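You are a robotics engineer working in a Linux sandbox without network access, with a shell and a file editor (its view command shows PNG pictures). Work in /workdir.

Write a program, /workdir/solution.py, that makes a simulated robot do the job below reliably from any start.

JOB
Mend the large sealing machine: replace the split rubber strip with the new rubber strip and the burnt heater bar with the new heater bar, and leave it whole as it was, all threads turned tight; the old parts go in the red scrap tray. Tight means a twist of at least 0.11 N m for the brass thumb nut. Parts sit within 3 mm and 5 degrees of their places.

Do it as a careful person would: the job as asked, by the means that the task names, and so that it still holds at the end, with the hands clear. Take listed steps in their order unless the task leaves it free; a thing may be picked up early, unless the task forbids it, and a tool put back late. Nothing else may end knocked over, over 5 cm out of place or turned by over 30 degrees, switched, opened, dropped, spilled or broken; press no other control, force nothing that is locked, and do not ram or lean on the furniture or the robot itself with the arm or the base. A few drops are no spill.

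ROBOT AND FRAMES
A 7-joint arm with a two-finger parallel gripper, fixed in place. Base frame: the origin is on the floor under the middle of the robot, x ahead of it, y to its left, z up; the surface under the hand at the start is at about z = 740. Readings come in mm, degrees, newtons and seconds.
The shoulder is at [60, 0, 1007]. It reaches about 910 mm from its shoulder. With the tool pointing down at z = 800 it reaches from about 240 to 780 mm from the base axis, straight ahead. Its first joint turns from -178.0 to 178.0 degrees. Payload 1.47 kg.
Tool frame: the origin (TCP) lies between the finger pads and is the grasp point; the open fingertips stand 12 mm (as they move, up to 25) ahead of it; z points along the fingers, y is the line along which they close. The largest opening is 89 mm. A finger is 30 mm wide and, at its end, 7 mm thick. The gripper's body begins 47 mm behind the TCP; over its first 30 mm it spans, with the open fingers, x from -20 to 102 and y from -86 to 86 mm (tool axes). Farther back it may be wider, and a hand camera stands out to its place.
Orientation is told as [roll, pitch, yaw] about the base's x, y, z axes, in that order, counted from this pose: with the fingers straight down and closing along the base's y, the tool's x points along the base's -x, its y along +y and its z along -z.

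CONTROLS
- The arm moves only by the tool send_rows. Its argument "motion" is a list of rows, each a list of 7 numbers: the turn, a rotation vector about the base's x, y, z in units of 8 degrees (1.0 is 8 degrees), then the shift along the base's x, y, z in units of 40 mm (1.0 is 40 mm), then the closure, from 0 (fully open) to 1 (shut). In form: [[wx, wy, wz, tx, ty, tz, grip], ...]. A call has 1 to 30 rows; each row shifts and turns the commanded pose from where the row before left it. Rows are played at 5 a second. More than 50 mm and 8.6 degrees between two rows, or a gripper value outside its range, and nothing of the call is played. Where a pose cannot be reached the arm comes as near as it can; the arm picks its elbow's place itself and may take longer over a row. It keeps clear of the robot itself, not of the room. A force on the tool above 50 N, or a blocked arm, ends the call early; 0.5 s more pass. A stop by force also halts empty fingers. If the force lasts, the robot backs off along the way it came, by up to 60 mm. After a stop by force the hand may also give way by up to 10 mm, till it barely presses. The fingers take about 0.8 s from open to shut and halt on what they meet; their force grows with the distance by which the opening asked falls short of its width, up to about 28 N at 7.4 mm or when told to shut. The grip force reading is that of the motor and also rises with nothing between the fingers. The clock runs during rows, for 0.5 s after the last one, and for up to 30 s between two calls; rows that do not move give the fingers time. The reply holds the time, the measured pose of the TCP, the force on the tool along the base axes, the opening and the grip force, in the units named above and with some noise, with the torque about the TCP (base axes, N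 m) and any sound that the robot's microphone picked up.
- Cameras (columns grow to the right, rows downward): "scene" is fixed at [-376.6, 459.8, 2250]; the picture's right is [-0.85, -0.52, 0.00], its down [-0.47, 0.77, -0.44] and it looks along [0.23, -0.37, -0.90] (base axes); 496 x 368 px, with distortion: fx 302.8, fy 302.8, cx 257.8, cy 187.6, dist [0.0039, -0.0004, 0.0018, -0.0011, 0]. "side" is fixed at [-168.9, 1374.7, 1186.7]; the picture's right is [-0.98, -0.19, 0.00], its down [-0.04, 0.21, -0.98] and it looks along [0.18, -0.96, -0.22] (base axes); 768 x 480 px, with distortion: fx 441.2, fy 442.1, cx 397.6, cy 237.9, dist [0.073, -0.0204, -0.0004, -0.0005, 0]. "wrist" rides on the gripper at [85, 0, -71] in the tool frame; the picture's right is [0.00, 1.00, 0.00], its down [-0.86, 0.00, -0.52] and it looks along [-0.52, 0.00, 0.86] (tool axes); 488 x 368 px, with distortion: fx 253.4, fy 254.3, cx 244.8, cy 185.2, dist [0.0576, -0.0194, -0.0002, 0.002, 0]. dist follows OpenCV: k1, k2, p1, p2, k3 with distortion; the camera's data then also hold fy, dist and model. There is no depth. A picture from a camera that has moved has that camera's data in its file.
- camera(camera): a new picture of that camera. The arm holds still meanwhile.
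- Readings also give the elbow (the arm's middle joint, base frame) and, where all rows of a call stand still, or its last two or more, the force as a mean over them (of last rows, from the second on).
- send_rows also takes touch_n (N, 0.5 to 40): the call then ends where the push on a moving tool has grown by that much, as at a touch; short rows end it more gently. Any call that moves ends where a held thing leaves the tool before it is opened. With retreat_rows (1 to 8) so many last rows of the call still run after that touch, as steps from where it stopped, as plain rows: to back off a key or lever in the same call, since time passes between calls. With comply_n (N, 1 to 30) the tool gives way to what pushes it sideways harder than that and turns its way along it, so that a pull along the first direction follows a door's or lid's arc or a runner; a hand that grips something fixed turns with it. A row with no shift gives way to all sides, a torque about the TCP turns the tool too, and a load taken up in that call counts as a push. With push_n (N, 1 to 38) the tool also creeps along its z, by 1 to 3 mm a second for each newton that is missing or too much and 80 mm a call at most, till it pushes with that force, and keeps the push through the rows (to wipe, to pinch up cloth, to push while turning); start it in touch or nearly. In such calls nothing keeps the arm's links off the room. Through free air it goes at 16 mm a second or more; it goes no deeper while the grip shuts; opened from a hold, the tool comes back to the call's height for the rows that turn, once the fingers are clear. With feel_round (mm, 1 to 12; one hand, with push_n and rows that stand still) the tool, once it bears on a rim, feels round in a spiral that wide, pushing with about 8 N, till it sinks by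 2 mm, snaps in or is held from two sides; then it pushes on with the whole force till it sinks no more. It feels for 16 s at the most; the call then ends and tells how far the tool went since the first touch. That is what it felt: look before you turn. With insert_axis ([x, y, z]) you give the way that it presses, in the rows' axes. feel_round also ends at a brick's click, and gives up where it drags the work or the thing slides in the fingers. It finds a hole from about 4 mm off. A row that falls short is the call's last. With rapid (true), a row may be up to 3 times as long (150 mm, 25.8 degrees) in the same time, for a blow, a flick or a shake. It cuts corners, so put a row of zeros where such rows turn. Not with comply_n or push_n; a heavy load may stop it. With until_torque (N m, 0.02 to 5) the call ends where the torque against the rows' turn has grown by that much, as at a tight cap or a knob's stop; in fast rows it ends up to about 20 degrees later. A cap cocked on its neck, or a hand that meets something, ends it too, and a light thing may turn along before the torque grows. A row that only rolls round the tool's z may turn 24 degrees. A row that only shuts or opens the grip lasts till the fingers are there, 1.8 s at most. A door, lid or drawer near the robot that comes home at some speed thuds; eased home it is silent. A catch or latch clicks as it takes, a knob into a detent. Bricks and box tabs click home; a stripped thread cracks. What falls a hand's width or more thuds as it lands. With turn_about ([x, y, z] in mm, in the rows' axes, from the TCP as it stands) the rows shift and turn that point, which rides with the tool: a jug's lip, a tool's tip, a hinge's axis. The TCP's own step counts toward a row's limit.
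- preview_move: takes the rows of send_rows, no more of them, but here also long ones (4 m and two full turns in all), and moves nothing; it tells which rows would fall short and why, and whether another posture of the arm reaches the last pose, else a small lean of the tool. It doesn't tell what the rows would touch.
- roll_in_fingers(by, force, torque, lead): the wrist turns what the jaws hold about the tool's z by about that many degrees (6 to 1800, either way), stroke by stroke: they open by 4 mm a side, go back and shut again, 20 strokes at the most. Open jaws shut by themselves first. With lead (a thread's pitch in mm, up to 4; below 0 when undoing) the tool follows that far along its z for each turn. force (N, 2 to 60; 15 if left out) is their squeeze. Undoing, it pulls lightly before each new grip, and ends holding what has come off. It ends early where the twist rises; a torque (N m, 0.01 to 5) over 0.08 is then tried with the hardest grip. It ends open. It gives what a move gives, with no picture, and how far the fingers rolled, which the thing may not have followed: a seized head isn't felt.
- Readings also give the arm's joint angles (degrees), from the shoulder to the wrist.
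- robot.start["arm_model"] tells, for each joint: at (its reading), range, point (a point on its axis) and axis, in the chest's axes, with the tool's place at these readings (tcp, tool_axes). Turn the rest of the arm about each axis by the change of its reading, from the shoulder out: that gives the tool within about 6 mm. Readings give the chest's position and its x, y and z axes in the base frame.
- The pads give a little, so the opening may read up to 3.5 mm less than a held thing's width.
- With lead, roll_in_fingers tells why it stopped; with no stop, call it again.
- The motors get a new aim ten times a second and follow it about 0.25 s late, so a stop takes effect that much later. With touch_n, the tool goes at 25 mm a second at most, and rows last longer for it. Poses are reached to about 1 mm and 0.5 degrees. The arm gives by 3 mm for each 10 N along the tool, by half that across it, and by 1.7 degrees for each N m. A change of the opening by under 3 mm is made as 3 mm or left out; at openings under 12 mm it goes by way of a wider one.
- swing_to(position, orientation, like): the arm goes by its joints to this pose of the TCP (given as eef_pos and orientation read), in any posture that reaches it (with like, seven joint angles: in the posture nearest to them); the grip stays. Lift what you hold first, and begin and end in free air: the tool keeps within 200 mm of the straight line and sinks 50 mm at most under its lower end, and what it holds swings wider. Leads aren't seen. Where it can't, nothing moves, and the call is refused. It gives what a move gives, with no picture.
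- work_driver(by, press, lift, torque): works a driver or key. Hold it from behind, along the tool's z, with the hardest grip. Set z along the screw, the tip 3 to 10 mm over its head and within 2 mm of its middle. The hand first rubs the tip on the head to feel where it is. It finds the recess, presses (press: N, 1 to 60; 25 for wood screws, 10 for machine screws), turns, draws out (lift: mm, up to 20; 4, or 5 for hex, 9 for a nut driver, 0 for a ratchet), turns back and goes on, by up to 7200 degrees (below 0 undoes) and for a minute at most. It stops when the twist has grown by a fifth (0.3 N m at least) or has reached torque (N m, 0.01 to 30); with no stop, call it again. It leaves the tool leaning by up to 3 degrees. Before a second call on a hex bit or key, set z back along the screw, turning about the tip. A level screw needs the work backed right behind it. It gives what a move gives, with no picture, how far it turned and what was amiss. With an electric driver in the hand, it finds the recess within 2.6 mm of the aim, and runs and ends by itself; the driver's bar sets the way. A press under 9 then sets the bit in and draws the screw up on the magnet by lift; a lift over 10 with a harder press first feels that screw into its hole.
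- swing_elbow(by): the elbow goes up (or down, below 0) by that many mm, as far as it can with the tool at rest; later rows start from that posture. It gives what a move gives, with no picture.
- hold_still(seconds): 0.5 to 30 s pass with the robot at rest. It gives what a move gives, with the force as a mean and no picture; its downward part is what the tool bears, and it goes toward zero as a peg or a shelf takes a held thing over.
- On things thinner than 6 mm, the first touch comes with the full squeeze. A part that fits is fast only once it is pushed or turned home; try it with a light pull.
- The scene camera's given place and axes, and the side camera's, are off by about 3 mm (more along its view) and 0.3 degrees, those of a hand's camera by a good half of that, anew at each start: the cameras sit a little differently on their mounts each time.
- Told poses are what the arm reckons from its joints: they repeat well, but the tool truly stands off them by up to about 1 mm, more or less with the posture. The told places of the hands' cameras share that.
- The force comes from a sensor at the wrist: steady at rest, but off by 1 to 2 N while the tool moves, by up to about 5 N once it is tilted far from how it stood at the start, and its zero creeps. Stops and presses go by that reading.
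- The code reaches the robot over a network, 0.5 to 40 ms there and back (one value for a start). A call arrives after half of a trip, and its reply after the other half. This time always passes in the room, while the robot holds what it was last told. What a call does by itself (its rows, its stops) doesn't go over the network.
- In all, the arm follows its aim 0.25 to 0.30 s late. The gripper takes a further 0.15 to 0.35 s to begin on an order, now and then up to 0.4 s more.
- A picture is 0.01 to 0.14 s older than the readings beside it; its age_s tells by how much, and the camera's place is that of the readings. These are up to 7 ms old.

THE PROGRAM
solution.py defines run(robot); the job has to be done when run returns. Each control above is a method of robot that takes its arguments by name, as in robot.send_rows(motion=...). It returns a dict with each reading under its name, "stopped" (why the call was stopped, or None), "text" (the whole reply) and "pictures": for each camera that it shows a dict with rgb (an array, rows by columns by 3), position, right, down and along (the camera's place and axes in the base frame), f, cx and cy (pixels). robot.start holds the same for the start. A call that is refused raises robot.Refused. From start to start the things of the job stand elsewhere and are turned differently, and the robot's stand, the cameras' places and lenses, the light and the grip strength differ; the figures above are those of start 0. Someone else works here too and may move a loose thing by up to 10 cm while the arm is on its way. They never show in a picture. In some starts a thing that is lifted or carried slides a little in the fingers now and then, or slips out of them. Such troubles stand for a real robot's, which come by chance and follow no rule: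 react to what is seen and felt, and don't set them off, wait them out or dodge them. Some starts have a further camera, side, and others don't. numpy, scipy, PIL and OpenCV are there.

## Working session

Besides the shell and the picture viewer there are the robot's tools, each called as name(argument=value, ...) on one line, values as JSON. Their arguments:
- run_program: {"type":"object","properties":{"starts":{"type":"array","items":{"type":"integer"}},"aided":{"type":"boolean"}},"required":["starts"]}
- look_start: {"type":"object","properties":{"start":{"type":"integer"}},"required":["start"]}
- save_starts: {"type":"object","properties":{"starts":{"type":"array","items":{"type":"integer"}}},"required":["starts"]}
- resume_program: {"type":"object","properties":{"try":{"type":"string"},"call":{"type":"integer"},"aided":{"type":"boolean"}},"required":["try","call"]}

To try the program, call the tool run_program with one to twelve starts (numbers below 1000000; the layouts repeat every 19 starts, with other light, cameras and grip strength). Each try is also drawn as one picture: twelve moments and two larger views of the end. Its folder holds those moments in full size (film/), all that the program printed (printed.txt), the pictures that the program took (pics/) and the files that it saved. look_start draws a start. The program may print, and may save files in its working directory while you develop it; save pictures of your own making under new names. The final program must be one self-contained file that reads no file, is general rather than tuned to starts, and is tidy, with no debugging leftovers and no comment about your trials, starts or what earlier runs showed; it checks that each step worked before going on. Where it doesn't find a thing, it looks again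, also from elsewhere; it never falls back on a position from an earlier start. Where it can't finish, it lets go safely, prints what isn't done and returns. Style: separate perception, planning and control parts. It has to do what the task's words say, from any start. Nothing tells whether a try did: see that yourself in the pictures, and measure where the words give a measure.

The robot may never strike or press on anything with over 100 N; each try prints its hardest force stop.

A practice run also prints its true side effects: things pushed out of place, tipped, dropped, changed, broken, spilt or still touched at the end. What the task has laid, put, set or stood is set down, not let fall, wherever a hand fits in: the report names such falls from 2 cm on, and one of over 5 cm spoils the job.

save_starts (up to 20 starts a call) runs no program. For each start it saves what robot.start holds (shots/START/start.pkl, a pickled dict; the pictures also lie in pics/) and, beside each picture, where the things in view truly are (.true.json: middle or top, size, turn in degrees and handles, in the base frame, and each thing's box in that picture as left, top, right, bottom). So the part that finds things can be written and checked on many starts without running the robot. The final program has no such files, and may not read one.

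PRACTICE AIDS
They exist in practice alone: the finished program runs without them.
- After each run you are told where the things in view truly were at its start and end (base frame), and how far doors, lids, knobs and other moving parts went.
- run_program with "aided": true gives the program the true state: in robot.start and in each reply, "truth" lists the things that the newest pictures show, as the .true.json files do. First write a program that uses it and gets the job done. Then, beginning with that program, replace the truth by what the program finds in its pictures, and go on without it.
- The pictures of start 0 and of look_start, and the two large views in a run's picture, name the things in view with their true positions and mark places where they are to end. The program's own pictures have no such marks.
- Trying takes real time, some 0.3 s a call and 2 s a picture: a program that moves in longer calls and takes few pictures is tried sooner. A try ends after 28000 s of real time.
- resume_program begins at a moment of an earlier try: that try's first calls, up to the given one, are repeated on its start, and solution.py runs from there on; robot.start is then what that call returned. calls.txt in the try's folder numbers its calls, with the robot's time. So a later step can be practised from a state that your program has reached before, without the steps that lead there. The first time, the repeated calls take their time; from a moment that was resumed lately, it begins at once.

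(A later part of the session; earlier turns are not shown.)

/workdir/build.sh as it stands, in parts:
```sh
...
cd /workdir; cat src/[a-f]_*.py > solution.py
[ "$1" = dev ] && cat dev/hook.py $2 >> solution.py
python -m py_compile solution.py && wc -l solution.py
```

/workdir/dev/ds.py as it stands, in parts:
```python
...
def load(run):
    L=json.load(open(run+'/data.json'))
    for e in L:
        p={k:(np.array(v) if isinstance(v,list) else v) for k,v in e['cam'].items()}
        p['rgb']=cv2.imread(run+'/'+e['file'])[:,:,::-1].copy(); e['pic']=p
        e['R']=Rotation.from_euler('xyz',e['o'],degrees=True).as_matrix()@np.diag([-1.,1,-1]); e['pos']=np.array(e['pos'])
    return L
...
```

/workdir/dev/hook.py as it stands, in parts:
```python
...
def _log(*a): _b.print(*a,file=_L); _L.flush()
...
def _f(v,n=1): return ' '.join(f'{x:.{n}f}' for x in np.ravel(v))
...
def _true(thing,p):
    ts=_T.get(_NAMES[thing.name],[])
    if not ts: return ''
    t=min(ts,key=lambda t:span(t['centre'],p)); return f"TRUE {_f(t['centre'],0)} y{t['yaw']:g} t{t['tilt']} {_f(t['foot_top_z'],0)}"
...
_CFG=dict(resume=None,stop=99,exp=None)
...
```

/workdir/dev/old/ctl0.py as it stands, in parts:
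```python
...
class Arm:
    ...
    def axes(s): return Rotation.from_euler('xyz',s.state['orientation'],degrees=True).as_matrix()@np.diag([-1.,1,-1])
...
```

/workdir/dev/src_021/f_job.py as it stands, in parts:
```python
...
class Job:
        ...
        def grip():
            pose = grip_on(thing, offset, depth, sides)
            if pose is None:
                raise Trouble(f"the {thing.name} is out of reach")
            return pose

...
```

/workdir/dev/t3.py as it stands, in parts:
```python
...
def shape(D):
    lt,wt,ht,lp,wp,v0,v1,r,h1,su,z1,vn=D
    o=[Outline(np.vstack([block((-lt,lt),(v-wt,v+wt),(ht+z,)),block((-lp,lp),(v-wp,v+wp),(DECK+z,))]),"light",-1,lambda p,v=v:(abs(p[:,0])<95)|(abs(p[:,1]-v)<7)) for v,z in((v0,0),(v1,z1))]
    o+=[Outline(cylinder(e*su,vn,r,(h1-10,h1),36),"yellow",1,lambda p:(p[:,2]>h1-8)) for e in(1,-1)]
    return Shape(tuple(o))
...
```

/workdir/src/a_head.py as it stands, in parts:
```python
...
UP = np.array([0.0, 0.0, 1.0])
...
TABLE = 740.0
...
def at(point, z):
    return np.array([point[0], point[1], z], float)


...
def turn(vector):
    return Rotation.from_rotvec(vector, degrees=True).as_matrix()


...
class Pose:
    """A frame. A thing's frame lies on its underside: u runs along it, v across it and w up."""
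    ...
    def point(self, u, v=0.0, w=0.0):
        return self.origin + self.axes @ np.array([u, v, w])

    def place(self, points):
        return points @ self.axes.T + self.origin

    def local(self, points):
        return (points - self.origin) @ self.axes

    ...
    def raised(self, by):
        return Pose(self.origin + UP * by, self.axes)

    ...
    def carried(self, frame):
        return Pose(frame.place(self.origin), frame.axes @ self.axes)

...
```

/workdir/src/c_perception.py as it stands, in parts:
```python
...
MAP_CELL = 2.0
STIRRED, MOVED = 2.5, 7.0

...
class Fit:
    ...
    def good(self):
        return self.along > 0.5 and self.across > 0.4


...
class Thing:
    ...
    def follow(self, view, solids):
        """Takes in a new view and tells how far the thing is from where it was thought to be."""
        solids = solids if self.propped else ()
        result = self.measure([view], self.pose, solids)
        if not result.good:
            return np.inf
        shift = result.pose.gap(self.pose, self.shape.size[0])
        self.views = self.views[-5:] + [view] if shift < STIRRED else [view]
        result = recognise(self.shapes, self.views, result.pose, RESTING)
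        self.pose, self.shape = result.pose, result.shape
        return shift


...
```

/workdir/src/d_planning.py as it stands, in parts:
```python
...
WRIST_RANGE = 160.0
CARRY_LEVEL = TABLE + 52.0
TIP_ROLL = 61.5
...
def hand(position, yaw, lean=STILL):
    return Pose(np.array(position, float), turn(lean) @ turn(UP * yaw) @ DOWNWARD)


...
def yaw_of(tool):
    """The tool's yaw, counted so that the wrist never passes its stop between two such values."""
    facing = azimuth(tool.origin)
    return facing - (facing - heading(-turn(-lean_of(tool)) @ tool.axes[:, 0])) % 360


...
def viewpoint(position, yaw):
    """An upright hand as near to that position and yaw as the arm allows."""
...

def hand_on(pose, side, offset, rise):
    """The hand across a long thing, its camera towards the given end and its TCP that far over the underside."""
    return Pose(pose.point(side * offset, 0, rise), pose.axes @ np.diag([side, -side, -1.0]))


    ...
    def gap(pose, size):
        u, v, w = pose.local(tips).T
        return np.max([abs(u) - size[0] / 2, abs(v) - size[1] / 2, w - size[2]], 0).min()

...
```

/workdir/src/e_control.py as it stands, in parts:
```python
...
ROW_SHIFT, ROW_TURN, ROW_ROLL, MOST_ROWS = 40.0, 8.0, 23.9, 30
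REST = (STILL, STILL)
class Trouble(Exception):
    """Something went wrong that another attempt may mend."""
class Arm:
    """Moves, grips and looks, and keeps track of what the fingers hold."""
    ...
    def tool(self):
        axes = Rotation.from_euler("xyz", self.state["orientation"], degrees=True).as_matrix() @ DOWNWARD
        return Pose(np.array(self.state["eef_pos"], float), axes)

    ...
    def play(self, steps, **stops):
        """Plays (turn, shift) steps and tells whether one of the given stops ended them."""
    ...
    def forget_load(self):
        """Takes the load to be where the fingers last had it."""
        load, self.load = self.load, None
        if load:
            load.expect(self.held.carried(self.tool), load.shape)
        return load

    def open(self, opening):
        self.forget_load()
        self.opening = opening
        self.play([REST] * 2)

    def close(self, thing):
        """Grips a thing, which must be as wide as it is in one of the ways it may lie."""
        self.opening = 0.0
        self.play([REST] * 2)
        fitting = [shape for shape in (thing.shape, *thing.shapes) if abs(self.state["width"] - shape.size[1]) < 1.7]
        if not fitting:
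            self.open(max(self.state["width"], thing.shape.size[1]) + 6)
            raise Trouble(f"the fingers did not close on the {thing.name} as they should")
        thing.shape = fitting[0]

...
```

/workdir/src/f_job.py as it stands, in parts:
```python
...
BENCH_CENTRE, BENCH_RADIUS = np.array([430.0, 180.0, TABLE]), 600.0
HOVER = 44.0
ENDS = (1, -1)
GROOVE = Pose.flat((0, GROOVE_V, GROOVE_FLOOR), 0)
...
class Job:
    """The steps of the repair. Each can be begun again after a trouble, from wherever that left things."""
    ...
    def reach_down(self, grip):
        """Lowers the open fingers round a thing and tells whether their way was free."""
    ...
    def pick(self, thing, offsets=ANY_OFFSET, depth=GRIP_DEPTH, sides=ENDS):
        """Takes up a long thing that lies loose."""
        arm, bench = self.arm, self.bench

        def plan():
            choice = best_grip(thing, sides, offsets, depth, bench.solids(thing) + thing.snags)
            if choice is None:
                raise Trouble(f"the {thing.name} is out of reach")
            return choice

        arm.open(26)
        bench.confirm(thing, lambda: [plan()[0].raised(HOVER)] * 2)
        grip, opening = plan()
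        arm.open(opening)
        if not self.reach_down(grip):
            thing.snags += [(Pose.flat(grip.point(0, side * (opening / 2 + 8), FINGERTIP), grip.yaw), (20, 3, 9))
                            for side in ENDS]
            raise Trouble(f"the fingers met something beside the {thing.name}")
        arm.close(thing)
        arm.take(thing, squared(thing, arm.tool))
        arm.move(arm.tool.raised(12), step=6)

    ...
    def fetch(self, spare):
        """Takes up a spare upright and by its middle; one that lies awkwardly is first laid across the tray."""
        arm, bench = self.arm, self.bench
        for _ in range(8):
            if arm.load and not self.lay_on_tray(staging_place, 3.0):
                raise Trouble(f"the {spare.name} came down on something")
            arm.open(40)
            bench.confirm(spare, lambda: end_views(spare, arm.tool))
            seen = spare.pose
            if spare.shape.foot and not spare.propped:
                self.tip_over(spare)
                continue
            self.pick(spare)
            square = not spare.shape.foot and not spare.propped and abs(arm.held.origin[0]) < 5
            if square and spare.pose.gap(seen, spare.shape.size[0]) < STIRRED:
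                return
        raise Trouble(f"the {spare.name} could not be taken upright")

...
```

View /workdir/dev/a.png

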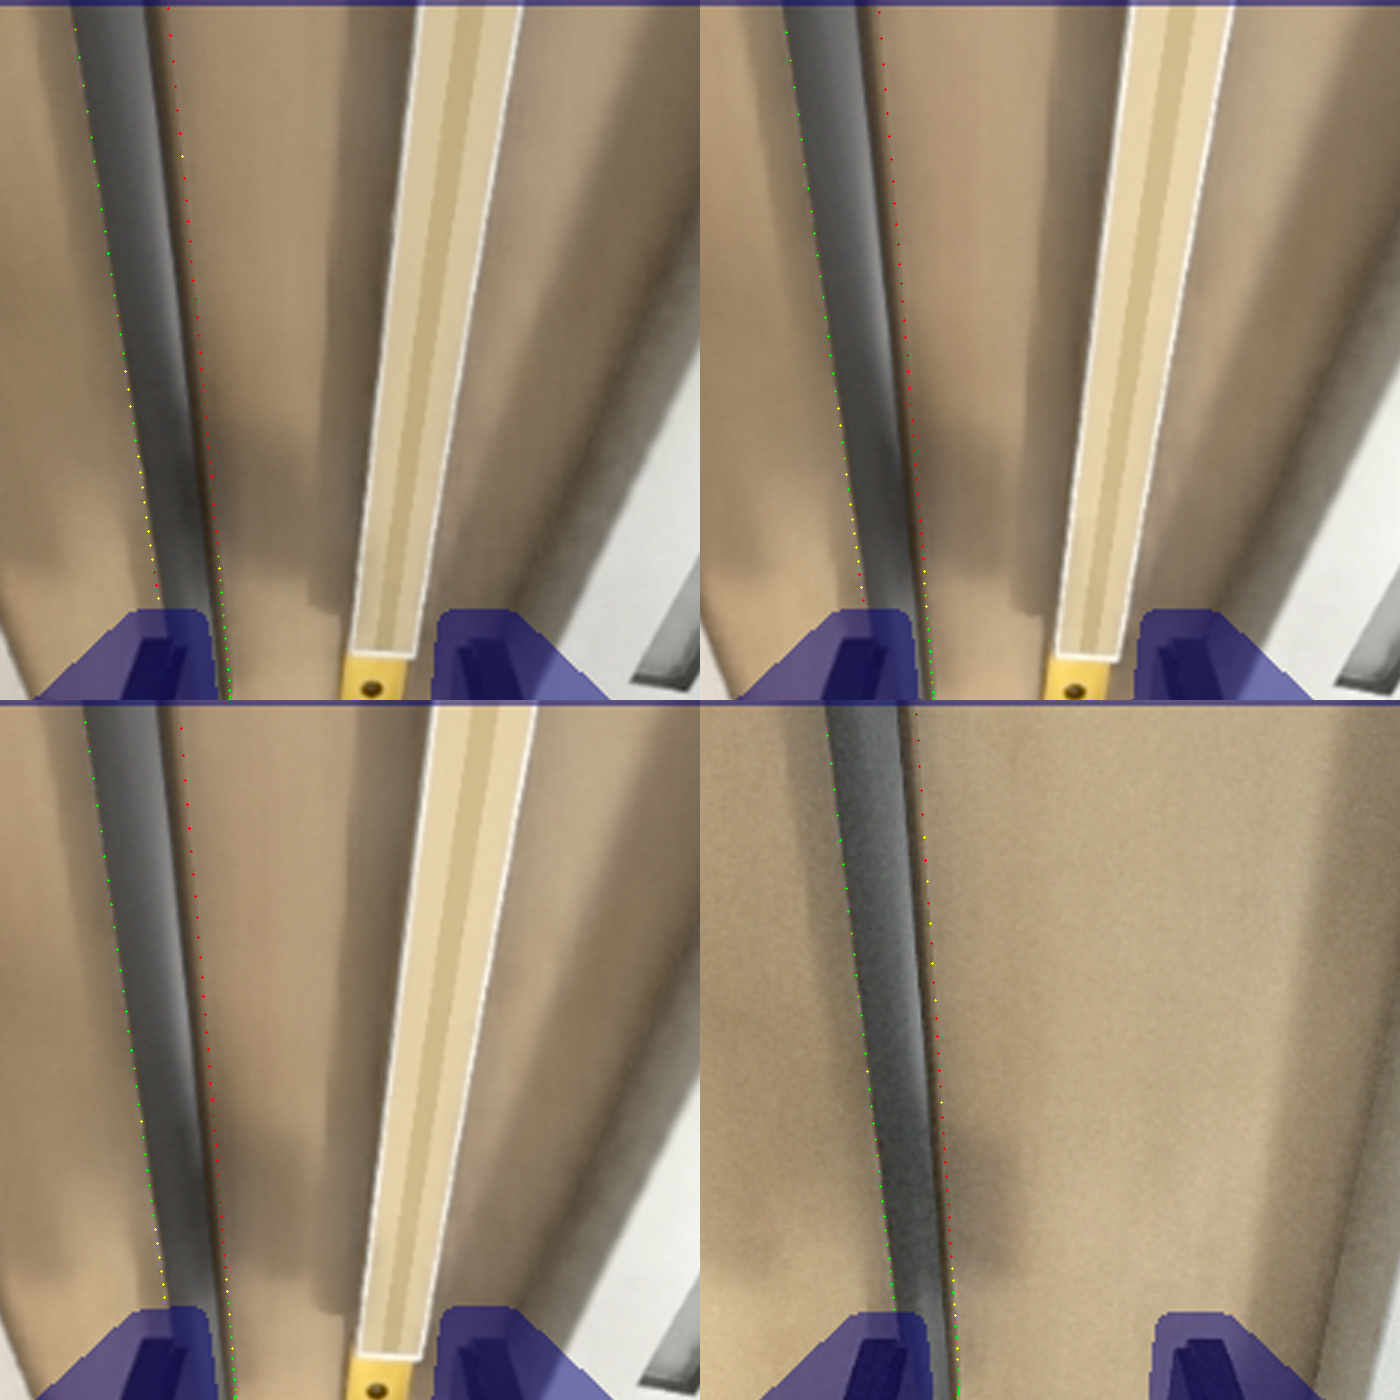

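```bash
cd /workdir && cat > dev/ed.py <<'E'
def sub(path,a,b):
    s=open(path).read(); assert s.count(a)==1,(path,a,s.count(a)); open(path,'w').write(s.replace(a,b))
def cut(path,a,b,new):
    s=open(path).read(); i=s.index(a); j=s.index(b,i); open(path,'w').write(s[:i]+new+s[j:])
A,D,F,C,B,P,H='src/a_head.py','src/d_planning.py','src/f_job.py','src/e_control.py','src/b_things.py','src/c_perception.py','dev/hook.py'
E
python - <<'E'
exec(open('dev/ed.py').read())
sub(P,"self.along > 0.5 and self.across > 0.4","self.along > 0.42 and self.across > 0.4")
sub(P,"STIRRED, MOVED = 2.5, 7.0","STIRRED, MOVED = 2.5, 5.0")
sub(P,'''        """Takes in a new view and tells how far the thing is from where it was thought to be."""''','''        """Takes in a new view and tells how far the thing is from where it was thought to be.

        A shift along the thing counts for less, as not every view shows its ends.
        """''')
sub(P,'''        shift = result.pose.gap(self.pose, self.shape.size[0])
''','''        ends = np.outer((0.5, -0.5), (self.shape.size[0], 0, 0))
        shift = (abs(self.pose.local(result.pose.place(ends)) - ends) * (0.3, 1, 0)).max()
''')
sub(D,'''def hand_on(pose''','''def grip_views(thing, grip):
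    """Hands turned as for a grip: with the camera straight over the thing's end, and over the grip itself."""
    side = np.sign(grip.axes[:, 0] @ thing.pose.axes[:, 0])
    over_end = thing.pose.point(side * (thing.shape.size[0] / 2 - CAMERA_AHEAD + 8))
    return [viewpoint(at(over_end, max(over_end[2], thing.pose.origin[2]) + 75), yaw_of(grip)), grip.raised(HOVER)]


def hand_on(pose''')
sub(D,"CARRY_LEVEL = TABLE + 52.0","CAMERA_AHEAD = 85.0\nCARRY_LEVEL, HOVER = TABLE + 52.0, 44.0")
sub(F,"HOVER = 44.0\n","")
sub(F,"lambda: [plan()[0].raised(HOVER)] * 2)","lambda: grip_views(thing, plan()[0]))")
sub(F,'''            seen = spare.pose
''','')
sub(F,'''            square = not spare.shape.foot and not spare.propped and abs(arm.held.origin[0]) < 5
            if square and spare.pose.gap(seen, spare.shape.size[0]) < STIRRED:
''','''            if not spare.shape.foot and not spare.propped and abs(arm.held.origin[0]) < 5:
''')
sub(C,'''            raise Trouble(f"the fingers did not close on''','''            thing.lost = thing.loose
            raise Trouble(f"the fingers did not close on''')
sub(F,'''        arm.open(opening)
        if not self.reach_down(grip):
''','''        arm.open(opening)
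        thing.loose, thing.views = True, []
        if not self.reach_down(grip):
''')
E
cat > dev/drop.py <<'E'
# injected drops (development only)
import random as _rd
_DROP=dict(left={},rng=None)
_follow=Arm.follow
def _fl(self,way,step=ROW_SHIFT,**k):
    D=_DROP
    if D['rng'] is None: D['rng']=_rd.Random(int(self.robot.start['eef_pos'][0]*10)+D.get('seed',0))
    if self.load and D['left'].get(self.load.name,0)>0 and len(way)>2 and D['rng'].random()<D.get('p',0.75):
        D['left'][self.load.name]-=1
        i=D['rng'].randrange(1,len(way)-1); t=D['rng'].random(); a,b=way[i-1],way[i]
        mid=hand(a.origin+t*(b.origin-a.origin),yaw_of(a)+t*(yaw_of(b)-yaw_of(a)))
        _follow(self,way[:i]+[mid],step)
        th=self.load; roll=D['rng'].choice(D.get('rolls',(0,0,35,-35)))
        if roll:
            m=self.held.carried(self.tool); R=turn(m.axes[:,0]*roll); _follow(self,[Pose(m.origin+R@(self.tool.origin-m.origin)+UP*5,R@self.tool.axes)],step)
        self.forget_load(); self.opening=th.shape.size[1]+6; self.play([REST]*2)
        _follow(self,[hand(self.tool.origin+UP*20,yaw_of(self.tool))]); th.lost=True
        _log('DROP',th.name,roll,_f(th.pose.origin),_true(th,th.pose.origin))
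        raise Trouble(f'the {th.name} was dropped on purpose')
    return _follow(self,way,step,**k)
Arm.follow=_fl
_persist=Job.persist
Job.persist=lambda self,step:_persist(self,step,9)
E
cat dev/drop.py > dev/exp.py; cat >> dev/exp.py <<'E'
_DROP['left']={'split strip':2,'new strip':3}
_CFG.update(stop=4)
E
./build.sh dev dev/exp.py
```

```text
1694 solution.py
```

run_program(starts=[0,4,9,16], aided=true)

```text
start 0: the program ran to its end; ended at 555 s after 335 calls; force stops 2, the hardest at 54 N; side effects: none; picture: runs/026_start0/film.png
truly, at the start (base frame, mm): large vacuum sealer middle [469.0, 267.0, 758.0], turned -89.0 degrees; new heater bar middle [657.0, 240.0, 746.0], turned -92.0 degrees; brass thumb nut middle [440.0, 388.0, 773.0], turned -89.0 degrees; brass thumb nut middle [443.0, 144.0, 773.0], turned -89.0 degrees; foam ring middle [483.0, 267.0, 768.0], turned -89.0 degrees; foam ring middle [559.0, 268.0, 768.0], turned -89.0 degrees; new rubber strip middle [721.0, 182.0, 747.0], turned -84.0 degrees; split rubber strip middle [601.0, 268.0, 767.0], turned -89.0 degrees; burnt heater bar middle [441.0, 266.0, 767.0], turned -89.0 degrees; scrap top [605.0, -4.0, 744.0], turned -88.0 degrees; red scrap tray middle [605.0, -4.0, 751.0], turned -88.0 degrees
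truly, at the end (base frame, mm): large vacuum sealer middle [469.0, 267.0, 758.0], turned -89.0 degrees; new heater bar middle [657.0, 240.0, 746.0], turned -92.0 degrees; brass thumb nut middle [439.0, 389.0, 773.0], turned -89.0 degrees; brass thumb nut middle [442.0, 145.0, 773.0], turned -89.0 degrees; foam ring middle [483.0, 267.0, 768.0], turned -89.0 degrees; foam ring middle [559.0, 268.0, 768.0], turned -89.0 degrees; new rubber strip middle [631.0, 276.0, 745.0], turned -89.0 degrees; split rubber strip middle [606.0, 21.0, 749.0], turned -178.0 degrees; burnt heater bar middle [441.0, 267.0, 767.0], turned -89.0 degrees; scrap top [606.0, -4.0, 744.0], turned -88.0 degrees; large sealer lid middle [572.0, 268.0, 752.0], turned to 180.0 degrees (shut 0.0, open 180.0); red scrap tray middle [606.0, -4.0, 751.0], turned -88.0 degrees; white card box lid flap middle [513.0, 519.0, 741.0], turned to 0.0 degrees (shut 90.0, open 0.0)
truly, parts that move: white card box right lid wing turns from 90 (shut) to 0 (open) degrees: 0 at the start, 0 to 0 on the way, 0 at the end; large sealer lid turns from 0 (shut) to 180 (open) degrees: 180 at the start, 180 to 180 on the way, 180 at the end; white card box lid flap turns from 90 (shut) to 0 (open) degrees: 0 at the start, 0 to 0 on the way, 0 at the end; white card box lid turns from 90 (shut) to 0 (open) degrees: 0 at the start, 0 to 0 on the way, 0 at the end; white card box left lid wing turns from 90 (shut) to 0 (open) degrees: 0 at the start, 0 to 0 on the way, 0 at the end; white card box right back ear turns from 90 (shut) to 0 (open) degrees: 0 at the start, 0 to 0 on the way, 0 at the end
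the split strip was dropped on purpose
the split strip was dropped on purpose
the new strip was dropped on purpose
the fingers met something beside the new strip
the fingers met something beside the new strip
the fingers met something beside the new strip
the arm was stopped: stopped in row 2: the force on the tool passed its limit at 51 N (the readings are from after the stop); the commanded pose is now the measured one
the fingers met something beside the new strip
the fingers met something beside the new strip
the arm was stopped: stopped in row 2: the force on the tool passed its limit at 54 N (the readings are from after the stop); the commanded pose is now the measured one
the fingers met something beside the new strip
Gave up, as the fingers met something beside the new strip. Not done: put in the new strip; press the new strip home.

start 4: the program ran to its end; ended at 369 s after 211 calls; force stops 0; side effects: none; picture: runs/026_start4/film.png
truly, at the start (base frame, mm): large vacuum sealer middle [433.0, 287.0, 758.0], turned -93.0 degrees; new heater bar middle [650.0, 238.0, 746.0], turned -84.0 degrees; brass thumb nut middle [410.0, 410.0, 773.0], turned -93.0 degrees; brass thumb nut middle [399.0, 166.0, 773.0], turned -93.0 degrees; foam ring middle [447.0, 286.0, 768.0], turned -93.0 degrees; foam ring middle [523.0, 283.0, 768.0], turned -93.0 degrees; new rubber strip middle [696.0, 205.0, 747.0], turned -88.0 degrees; split rubber strip middle [564.0, 281.0, 767.0], turned -93.0 degrees; burnt heater bar middle [405.0, 288.0, 767.0], turned -93.0 degrees; scrap top [536.0, -91.0, 744.0], turned -80.0 degrees; large sealer lid middle [536.0, 282.0, 752.0], turned to 180.0 degrees (shut 0.0, open 180.0); red scrap tray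 middle [536.0, -91.0, 751.0], turned -80.0 degrees; white card box lid flap middle [513.0, 469.0, 741.0], turned to 0.0 degrees (shut 90.0, open 0.0)
truly, at the end (base frame, mm): large vacuum sealer middle [433.0, 287.0, 758.0], turned -93.0 degrees; new heater bar middle [648.0, 238.0, 746.0], turned -84.0 degrees; brass thumb nut middle [411.0, 410.0, 773.0], turned -93.0 degrees; brass thumb nut middle [399.0, 166.0, 773.0], turned -93.0 degrees; foam ring middle [447.0, 286.0, 768.0], turned -93.0 degrees; foam ring middle [523.0, 283.0, 768.0], turned -93.0 degrees; new rubber strip middle [565.0, 281.0, 767.0], turned -93.0 degrees; split rubber strip middle [530.0, -64.0, 751.0], turned -170.0 degrees; burnt heater bar middle [405.0, 288.0, 767.0], turned -93.0 degrees; scrap top [536.0, -90.0, 744.0], turned -80.0 degrees; large sealer lid middle [536.0, 282.0, 752.0], turned to 180.0 degrees (shut 0.0, open 180.0); white card box lid flap middle [513.0, 469.0, 741.0], turned to 0.0 degrees (shut 90.0, open 0.0); white card box right lid wing middle [422.0, 548.0, 741.0], turned to 0.0 degrees (shut 90.0, open 0.0); white card box lid middle [513.0, 550.0, 741.0], turned to 0.0 degrees (shut 90.0, open 0.0); red scrap tray middle [536.0, -90.0, 751.0], turned -80.0 degrees; white card box left lid wing middle [604.0, 548.0, 741.0], turned to 0.0 degrees (shut 90.0, open 0.0)
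truly, parts that move: large sealer lid turns from 0 (shut) to 180 (open) degrees: 180 at the start, 180 to 180 on the way, 180 at the end; white card box lid flap turns from 90 (shut) to 0 (open) degrees: 0 at the start, 0 to 0 on the way, 0 at the end; white card box right lid wing turns from 90 (shut) to 0 (open) degrees: 0 at the start, 0 to 0 on the way, 0 at the end; white card box right back ear turns from 90 (shut) to 0 (open) degrees: 0 at the start, 0 to 0 on the way, 0 at the end; white card box lid turns from 90 (shut) to 0 (open) degrees: 0 at the start, 0 to 0 on the way, 0 at the end; white card box left lid wing turns from 90 (shut) to 0 (open) degrees: 0 at the start, 0 to 0 on the way, 0 at the end
the split strip was dropped on purpose
the split strip was dropped on purpose
the new strip was dropped on purpose
the fingers met something beside the new strip

start 9: the program ran to its end; ended at 614 s after 365 calls; force stops 0; side effects: none; picture: runs/026_start9/film.png
truly, at the start (base frame, mm): large vacuum sealer middle [532.0, 161.0, 758.0], turned -93.0 degrees; new heater bar middle [714.0, 176.0, 746.0], turned -90.0 degrees; brass thumb nut middle [510.0, 284.0, 773.0], turned -93.0 degrees; brass thumb nut middle [498.0, 40.0, 773.0], turned -93.0 degrees; foam ring middle [545.0, 160.0, 768.0], turned -93.0 degrees; foam ring middle [621.0, 156.0, 768.0], turned -93.0 degrees; new rubber strip middle [766.0, 184.0, 747.0], turned -96.0 degrees; split rubber strip middle [663.0, 154.0, 767.0], turned -93.0 degrees; burnt heater bar middle [504.0, 162.0, 767.0], turned -93.0 degrees; scrap top [586.0, -140.0, 744.0], turned -79.0 degrees; red scrap tray middle [586.0, -140.0, 751.0], turned -79.0 degrees
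truly, at the end (base frame, mm): large vacuum sealer middle [532.0, 161.0, 758.0], turned -93.0 degrees; new heater bar middle [714.0, 176.0, 746.0], turned -90.0 degrees; brass thumb nut middle [510.0, 284.0, 773.0], turned -93.0 degrees; brass thumb nut middle [498.0, 40.0, 773.0], turned -93.0 degrees; foam ring middle [546.0, 160.0, 768.0], turned -93.0 degrees; foam ring middle [621.0, 156.0, 768.0], turned -93.0 degrees; new rubber strip middle [663.0, 154.0, 767.0], turned -93.0 degrees; split rubber strip middle [582.0, -116.0, 751.0], turned -169.0 degrees; burnt heater bar middle [504.0, 162.0, 767.0], turned -93.0 degrees; scrap top [588.0, -140.0, 744.0], turned -79.0 degrees; large sealer lid middle [635.0, 156.0, 752.0], turned to 180.0 degrees (shut 0.0, open 180.0); white card box lid flap middle [563.0, 419.0, 741.0], turned to 0.0 degrees (shut 90.0, open 0.0); red scrap tray middle [588.0, -140.0, 751.0], turned -79.0 degrees; white card box right lid wing middle [472.0, 498.0, 741.0], turned to 0.0 degrees (shut 90.0, open 0.0); white card box lid middle [563.0, 500.0, 741.0], turned to 0.0 degrees (shut 90.0, open 0.0)
truly, parts that move: white card box right lid wing turns from 90 (shut) to 0 (open) degrees: 0 at the start, 0 to 0 on the way, 0 at the end; white card box lid flap turns from 90 (shut) to 0 (open) degrees: 0 at the start, 0 to 0 on the way, 0 at the end; white card box lid turns from 90 (shut) to 0 (open) degrees: 0 at the start, 0 to 0 on the way, 0 at the end; white card box right back ear turns from 90 (shut) to 0 (open) degrees: 0 at the start, 0 to 0 on the way, 0 at the end; large sealer lid turns from 0 (shut) to 180 (open) degrees: 180 at the start, 180 to 180 on the way, 180 at the end; white card box left lid wing turns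 from 90 (shut) to 0 (open) degrees: 0 at the start, 0 to 0 on the way, 0 at the end
the new strip was dropped on purpose
the new strip was dropped on purpose
the new strip was dropped on purpose

start 16: the program ran to its end; ended at 738 s after 419 calls; force stops 0; side effects: none; picture: runs/026_start16/film.png
truly, at the start (base frame, mm): large vacuum sealer middle [476.0, 363.0, 759.0], turned -90.0 degrees; new heater bar middle [691.0, 334.0, 746.0], turned -104.0 degrees; brass thumb nut middle [448.0, 485.0, 776.0], turned -90.0 degrees; brass thumb nut middle [447.0, 241.0, 774.0], turned -90.0 degrees; foam ring middle [490.0, 363.0, 769.0], turned -90.0 degrees; foam ring middle [566.0, 363.0, 769.0], turned -90.0 degrees; new rubber strip middle [495.0, 130.0, 745.0], turned 23.0 degrees; split rubber strip middle [608.0, 363.0, 768.0], turned -90.0 degrees; burnt heater bar middle [448.0, 364.0, 769.0], turned -90.0 degrees; scrap top [569.0, -24.0, 744.0], turned -81.0 degrees; red scrap tray middle [569.0, -24.0, 751.0], turned -81.0 degrees
truly, at the end (base frame, mm): large vacuum sealer middle [476.0, 364.0, 759.0], turned -90.0 degrees; new heater bar middle [691.0, 334.0, 746.0], turned -104.0 degrees; brass thumb nut middle [449.0, 486.0, 776.0], turned -90.0 degrees; brass thumb nut middle [447.0, 242.0, 774.0], turned -90.0 degrees; foam ring middle [490.0, 363.0, 769.0], turned -90.0 degrees; foam ring middle [566.0, 363.0, 769.0], turned -90.0 degrees; new rubber strip middle [608.0, 363.0, 768.0], turned -90.0 degrees; split rubber strip middle [564.0, 3.0, 751.0], turned -171.0 degrees; burnt heater bar middle [448.0, 364.0, 769.0], turned -90.0 degrees; scrap top [570.0, -25.0, 744.0], turned -81.0 degrees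; large sealer lid middle [580.0, 363.0, 753.0], turned to 180.0 degrees (shut 0.0, open 180.0); white card box lid flap middle [513.0, 519.0, 741.0], turned to -0.2 degrees (shut 90.0, open 0.0); white card box right lid wing middle [422.0, 598.0, 742.0], turned to -0.0 degrees (shut 90.0, open 0.0); red scrap tray middle [570.0, -25.0, 751.0], turned -81.0 degrees; white card box lid middle [513.0, 600.0, 742.0], turned to 0.0 degrees (shut 90.0, open 0.0)
truly, parts that move: white card box right lid wing turns from 90 (shut) to 0 (open) degrees: -0 at the start, -0 to -0 on the way, -0 at the end; large sealer lid turns from 0 (shut) to 180 (open) degrees: 180 at the start, 180 to 180 on the way, 180 at the end; white card box lid flap turns from 90 (shut) to 0 (open) degrees: -0.2 at the start, -0.3 to -0.2 on the way, -0.2 at the end; white card box lid turns from 90 (shut) to 0 (open) degrees: 0 at the start, 0 to 0 on the way, 0 at the end; white card box left lid wing turns from 90 (shut) to 0 (open) degrees: 0 at the start, 0 to 0.1 on the way, 0.1 at the end; white card box right back ear turns from 90 (shut) to 0 (open) degrees: -0 at the start, -0 to -0 on the way, -0 at the end
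the split strip was dropped on purpose
the new strip was dropped on purpose
the new strip was dropped on purpose
the new strip was dropped on purpose
```

```bash
cd /workdir; ls; ls src dev; wc -l src/*; cat build.sh; cat src/a_head.py src/b_things.py
```

```text
__pycache__
build.sh
dev
pics
runs
shots
solution.py
src
start0
dev:
P.py
__pycache__
a.png
b.png
cal.pkl
col.py
crop.py
drop.py
ds.py
ed.py
exp.py
hook.py
lib0.py
m_scene.png
m_side.png
m_wrist.png
mont.py
old
src_021
t1.py
t2.py
t3.py
t4.py
t5.py
t6.py
t7.py
t8.py
tile.py
tr.py

src:
__pycache__
a_head.py
b_things.py
c_perception.py
d_planning.py
e_control.py
f_job.py
      0 src/__pycache__
    102 src/a_head.py
    146 src/b_things.py
    351 src/c_perception.py
    205 src/d_planning.py
    144 src/e_control.py
    628 src/f_job.py
   1576 total
#!/bin/bash
# build.sh [dev [extra file]]: joins the sources into solution.py
cd /workdir; cat src/[a-f]_*.py > solution.py
[ "$1" = dev ] && cat dev/hook.py $2 >> solution.py
python -m py_compile solution.py && wc -l solution.py
"""Mends the large sealing machine: a new rubber strip, a new heater bar, the old ones scrapped.

All lengths are in mm and all angles in degrees, in the base frame unless told otherwise.
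"""
from dataclasses import dataclass, field, replace
from functools import partial

import cv2
import numpy as np
from scipy.spatial.transform import Rotation

# ---------------------------------------------------------------- geometry

UP = np.array([0.0, 0.0, 1.0])
STILL = np.zeros(3)
DOWNWARD = np.diag([-1.0, 1.0, -1.0])
SHOULDER = np.array([60.0, 0.0, 1007.0])
TABLE = 740.0
FULL_OPENING = 88.8
FINGERTIP = 25.0


def unit(yaw):
    return np.array([np.cos(np.radians(yaw)), np.sin(np.radians(yaw)), 0.0])


def at(point, z):
    return np.array([point[0], point[1], z], float)


def heading(vector):
    return np.degrees(np.arctan2(vector[1], vector[0]))


def azimuth(point):
    return heading(point - SHOULDER)


def span(a, b):
    """Horizontal distance."""
    return np.hypot(a[0] - b[0], a[1] - b[1])


def wrap(angle, period=360.0):
    return (angle + period / 2) % period - period / 2


def turn(vector):
    return Rotation.from_rotvec(vector, degrees=True).as_matrix()


def tip_length(opening):
    """How far the fingertips stand ahead of the TCP."""
    return np.interp(opening, [0, 12, 20, 30, 40, 60, 88.8], [24.2, 24.9, 25.2, 24.8, 24.1, 21.0, 12.2])


@dataclass(frozen=True)
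class Pose:
    """A frame. A thing's frame lies on its underside: u runs along it, v across it and w up."""

    origin: np.ndarray
    axes: np.ndarray

    @staticmethod
    def flat(origin, yaw):
        return Pose(np.array(origin, float), turn(UP * yaw))

    @property
    def yaw(self):
        return heading(self.axes[:, 0])

    def point(self, u, v=0.0, w=0.0):
        return self.origin + self.axes @ np.array([u, v, w])

    def place(self, points):
        return points @ self.axes.T + self.origin

    def local(self, points):
        return (points - self.origin) @ self.axes

    def moved(self, u=0.0, v=0.0, w=0.0, roll=0.0, pitch=0.0, yaw=0.0):
        """Shifted and turned in its own axes."""
        return Pose(self.point(u, v, w), self.axes @ turn([roll, pitch, yaw]))

    def raised(self, by):
        return Pose(self.origin + UP * by, self.axes)

    def at_height(self, z):
        return Pose(at(self.origin, z), self.axes)

    def within(self, frame):
        return Pose(frame.local(self.origin), frame.axes.T @ self.axes)

    def carried(self, frame):
        return Pose(frame.place(self.origin), frame.axes @ self.axes)

    def gap(self, other, length):
        """The larger horizontal distance between the ends of a thing that long in the two poses."""
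        return max(span(self.point(u), other.point(u)) for u in (-length / 2, length / 2))


ORIGIN = Pose(STILL, np.eye(3))


# ---------------------------------------------------------------- the things

# The machine's frame lies midway between the studs; its v points to the open lid.
MACHINE_LENGTH, MACHINE_V, HINGE_V = 306.0, (-23.0, 183.0), 80.0
DECK = 24.0
RING_V = (42.0, 118.0)
RING_SIZE, RING_POCKET = (219.7, 30.0, 10.0), (220.6, 30.5)
GROOVE_V, GROOVE_FLOOR = 160.0, 20.0
RECESS_FLOOR = 21.0
STUD_U, STUD_TOP, NUT_TOP = 122.0, 36.0, 43.0

STRIP_SIZE = (210.0, 10.8, 14.0)
CROWN_RADIUS, FOOT_RADIUS = 3.3, 1.2
BAR_SIZE = (266.0, 13.8, 13.0)
BAR_BODY, TAB_HEIGHT = 210.0, 3.0
NUT_SIZE, NUT_HEAD, NUT_PITCH = (20.6, 20.6, 18.0), 10.0, 0.7
TRAY_SIZE, TRAY_BASE, TRAY_FLOOR = (307.5, 107.5, 22.0), (304.0, 104.0), 4.0

# The solid parts of the machine and the tray, as boxes: u and v of the middle, then length, width and height.
RING_BOXES = (*((0, v + side, 220, 7, 34) for v in RING_V for side in (11.5, -11.5)),
              *((u, v, 7, 30, 34) for v in RING_V for u in (106.5, -106.5)))
MACHINE_BOXES = ((0, HINGE_V, 306, 206, DECK), *RING_BOXES, *((u, 0, 4, 4, STUD_TOP) for u in (STUD_U, -STUD_U)),
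                 *((u, HINGE_V, 66, 10, 40) for u in (108, -108)), *((u, HINGE_V, 4, 190, 36) for u in (148, -148)))
TRAY_BOXES = ((0, 0, 304, 104, TRAY_FLOOR), *((0, v, 308, 5, 22) for v in (51.5, -51.5)),
              *((u, 0, 5, 108, 22) for u in (151.5, -151.5)))


@dataclass(frozen=True)
class Outline:
    """A convex solid whose silhouette shows as a fall of one tone from inside to outside."""

    corners: np.ndarray
    tone: str
    sign: float = 1.0
    where: object = None


@dataclass(frozen=True)
class Shape:
    """How a thing is known: by its outlines, and from afar by patches of colour at one height.

    foot tells where its underside points: 0 down, 1 or -1 along v or against it, 2 up.
    """

    size: tuple
    outlines: tuple
    patches: tuple
    patch_height: float
    symmetry: float = 180.0
    foot: int = 0

    def rolled(self, foot):
        """The same thing lying with its underside that way."""
        length, width, height = self.size
        size = (length, height, width) if foot % 2 else self.size
        outlines = [replace(o, corners=(o.corners - UP * height / 2) @ turn([-90 * foot, 0, 0]) + UP * size[2] / 2)
                    for o in self.outlines]
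        return replace(self, size=size, outlines=tuple(outlines), foot=foot)


def block(u, v, w):
    return np.array([[a, b, c] for a in u for b in v for c in w], float)


def box(size, margin=0.0):
    length, width, height = size
    return block((-length / 2 - margin, length / 2 + margin), (-width / 2 - margin, width / 2 + margin),
                 (-margin, height + margin))


def rectangle(size, v, w):
    return block((-size[0] / 2, size[0] / 2), (v - size[1] / 2, v + size[1] / 2), (w,))


def both_ends(colour, u0, u1, v0, v1):
    return (colour, u0, u1, v0, v1), (colour, -u1, -u0, v0, v1)


def both_sides(colour, u0, u1, v0, v1):
    return (colour, u0, u1, v0, v1), (colour, u0, u1, -v1, -v0)


def nut_outline(u, top, where=None):
    """The knurled head, without the collar under it."""
    rim = [[u, 0, w] + NUT_SIZE[0] / 2 * unit(a) for a in range(0, 360, 10) for w in (top - NUT_HEAD, top)]
    return Outline(np.array(rim), "yellow", 1, where)


def machine_shape(with_nuts):
    outlines = [Outline(np.vstack([rectangle(RING_SIZE, v, DECK + RING_SIZE[2]), rectangle(RING_POCKET, v, DECK)]),
                        "light", -1, lambda p, v=v: (abs(p[:, 0]) < 95) | (abs(p[:, 1] - v) < 7))
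                for v in RING_V]
    if with_nuts:
        top = DECK + NUT_SIZE[2]
        outlines += [nut_outline(u, top, lambda p: p[:, 2] > top - 8) for u in (STUD_U, -STUD_U)]
    patches = (("dark", -100, 100, 27, 57), ("dark", -100, 100, 103, 133), ("white", -60, 60, 62, 74),
               ("white", -100, 100, 139, 150), *both_ends("white", 118, 143, 25, 65),
               *both_ends("white", 118, 143, 100, 175), *both_ends("not white", 112, 132, -6, 6))
    return Shape((MACHINE_LENGTH, MACHINE_V[1] - MACHINE_V[0], DECK), tuple(outlines), patches, DECK + 4, 360.0)


def strip_shape(colour):
    length, width, height = STRIP_SIZE
    profile = [(side * (width / 2 - r + r * np.cos(a)), height / 2 + top * (height / 2 - r + r * np.sin(a)))
               for top, r in ((1, CROWN_RADIUS), (-1, FOOT_RADIUS)) for side in (1, -1)
               for a in np.linspace(0, np.pi / 2, 5)]
    corners = np.array([[u, v, w] for u in (-length / 2, length / 2) for v, w in profile])
    patches = (*both_ends(colour, 0, 60, -3, 3), *both_ends(colour, 60, 102, -3, 3),
               *both_sides("not " + colour, -95, 95, 13, 19), *both_ends("not " + colour, 112, 126, -4, 4),
               *both_ends("not brass", 110, 130, -4, 4))
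    return Shape(STRIP_SIZE, (Outline(corners, "glow", -1),), patches, height / 2)


def bar_shape(colour, tone, sign):
    length, width, height = BAR_SIZE
    half = BAR_BODY / 2
    outlines = [Outline(rectangle((BAR_BODY, width), 0, height), tone, sign)]
    outlines += [Outline(block((end * half, end * length / 2), (-width / 2, width / 2), (0, TAB_HEIGHT)),
                         "yellow", 1, lambda p: abs(p[:, 0]) > half + 6) for end in (1, -1)]
    patches = (*both_ends("brass", 112, 131, -4, 4), *both_ends(colour, 0, 98, -4, 4),
               *both_ends("not brass", 0, 95, -4, 4), *both_ends("not brass", 140, 150, -4, 4),
               ("not brass", 110, 134, 13, 19), ("not brass", -134, -110, -19, -13))
    return Shape(BAR_SIZE, tuple(outlines), patches, height / 2)


def tray_shape():
    length, width, height = TRAY_SIZE
    outline = Outline(np.vstack([rectangle(TRAY_SIZE, 0, height - 1), rectangle(TRAY_BASE, 0, 1)]), "red", 1,
                      lambda p: (abs(p[:, 0]) < length / 2 - 18) | (abs(p[:, 1]) < width / 2 - 18))
    patches = (*both_ends("red", 0, 110, -50, 50), *both_ends("red", 110, 150, -45, 45),
               *both_sides("not red", -140, 140, 62, 72), *both_ends("not red", 162, 172, -45, 45))
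    return Shape(TRAY_SIZE, (outline,), patches, height / 2)


def nut_shape():
    patches = (("brass", -6, 6, -6, 6), *both_ends("not brass", 19, 25, -10, 10),
               *both_sides("not brass", -10, 10, 19, 25))
    return Shape(NUT_SIZE, (nut_outline(0, NUT_SIZE[2]),), patches, 13.0, 3.0)


MACHINE, WHOLE_MACHINE = machine_shape(False), machine_shape(True)
NEW_STRIP, OLD_STRIP = strip_shape("dark"), strip_shape("grey")
NEW_BAR, OLD_BAR = bar_shape("not dark", "blue", 1), bar_shape("dark", "glow", -1)
TRAY, NUT = tray_shape(), nut_shape()wc: src/__pycache__: Is a directory
```

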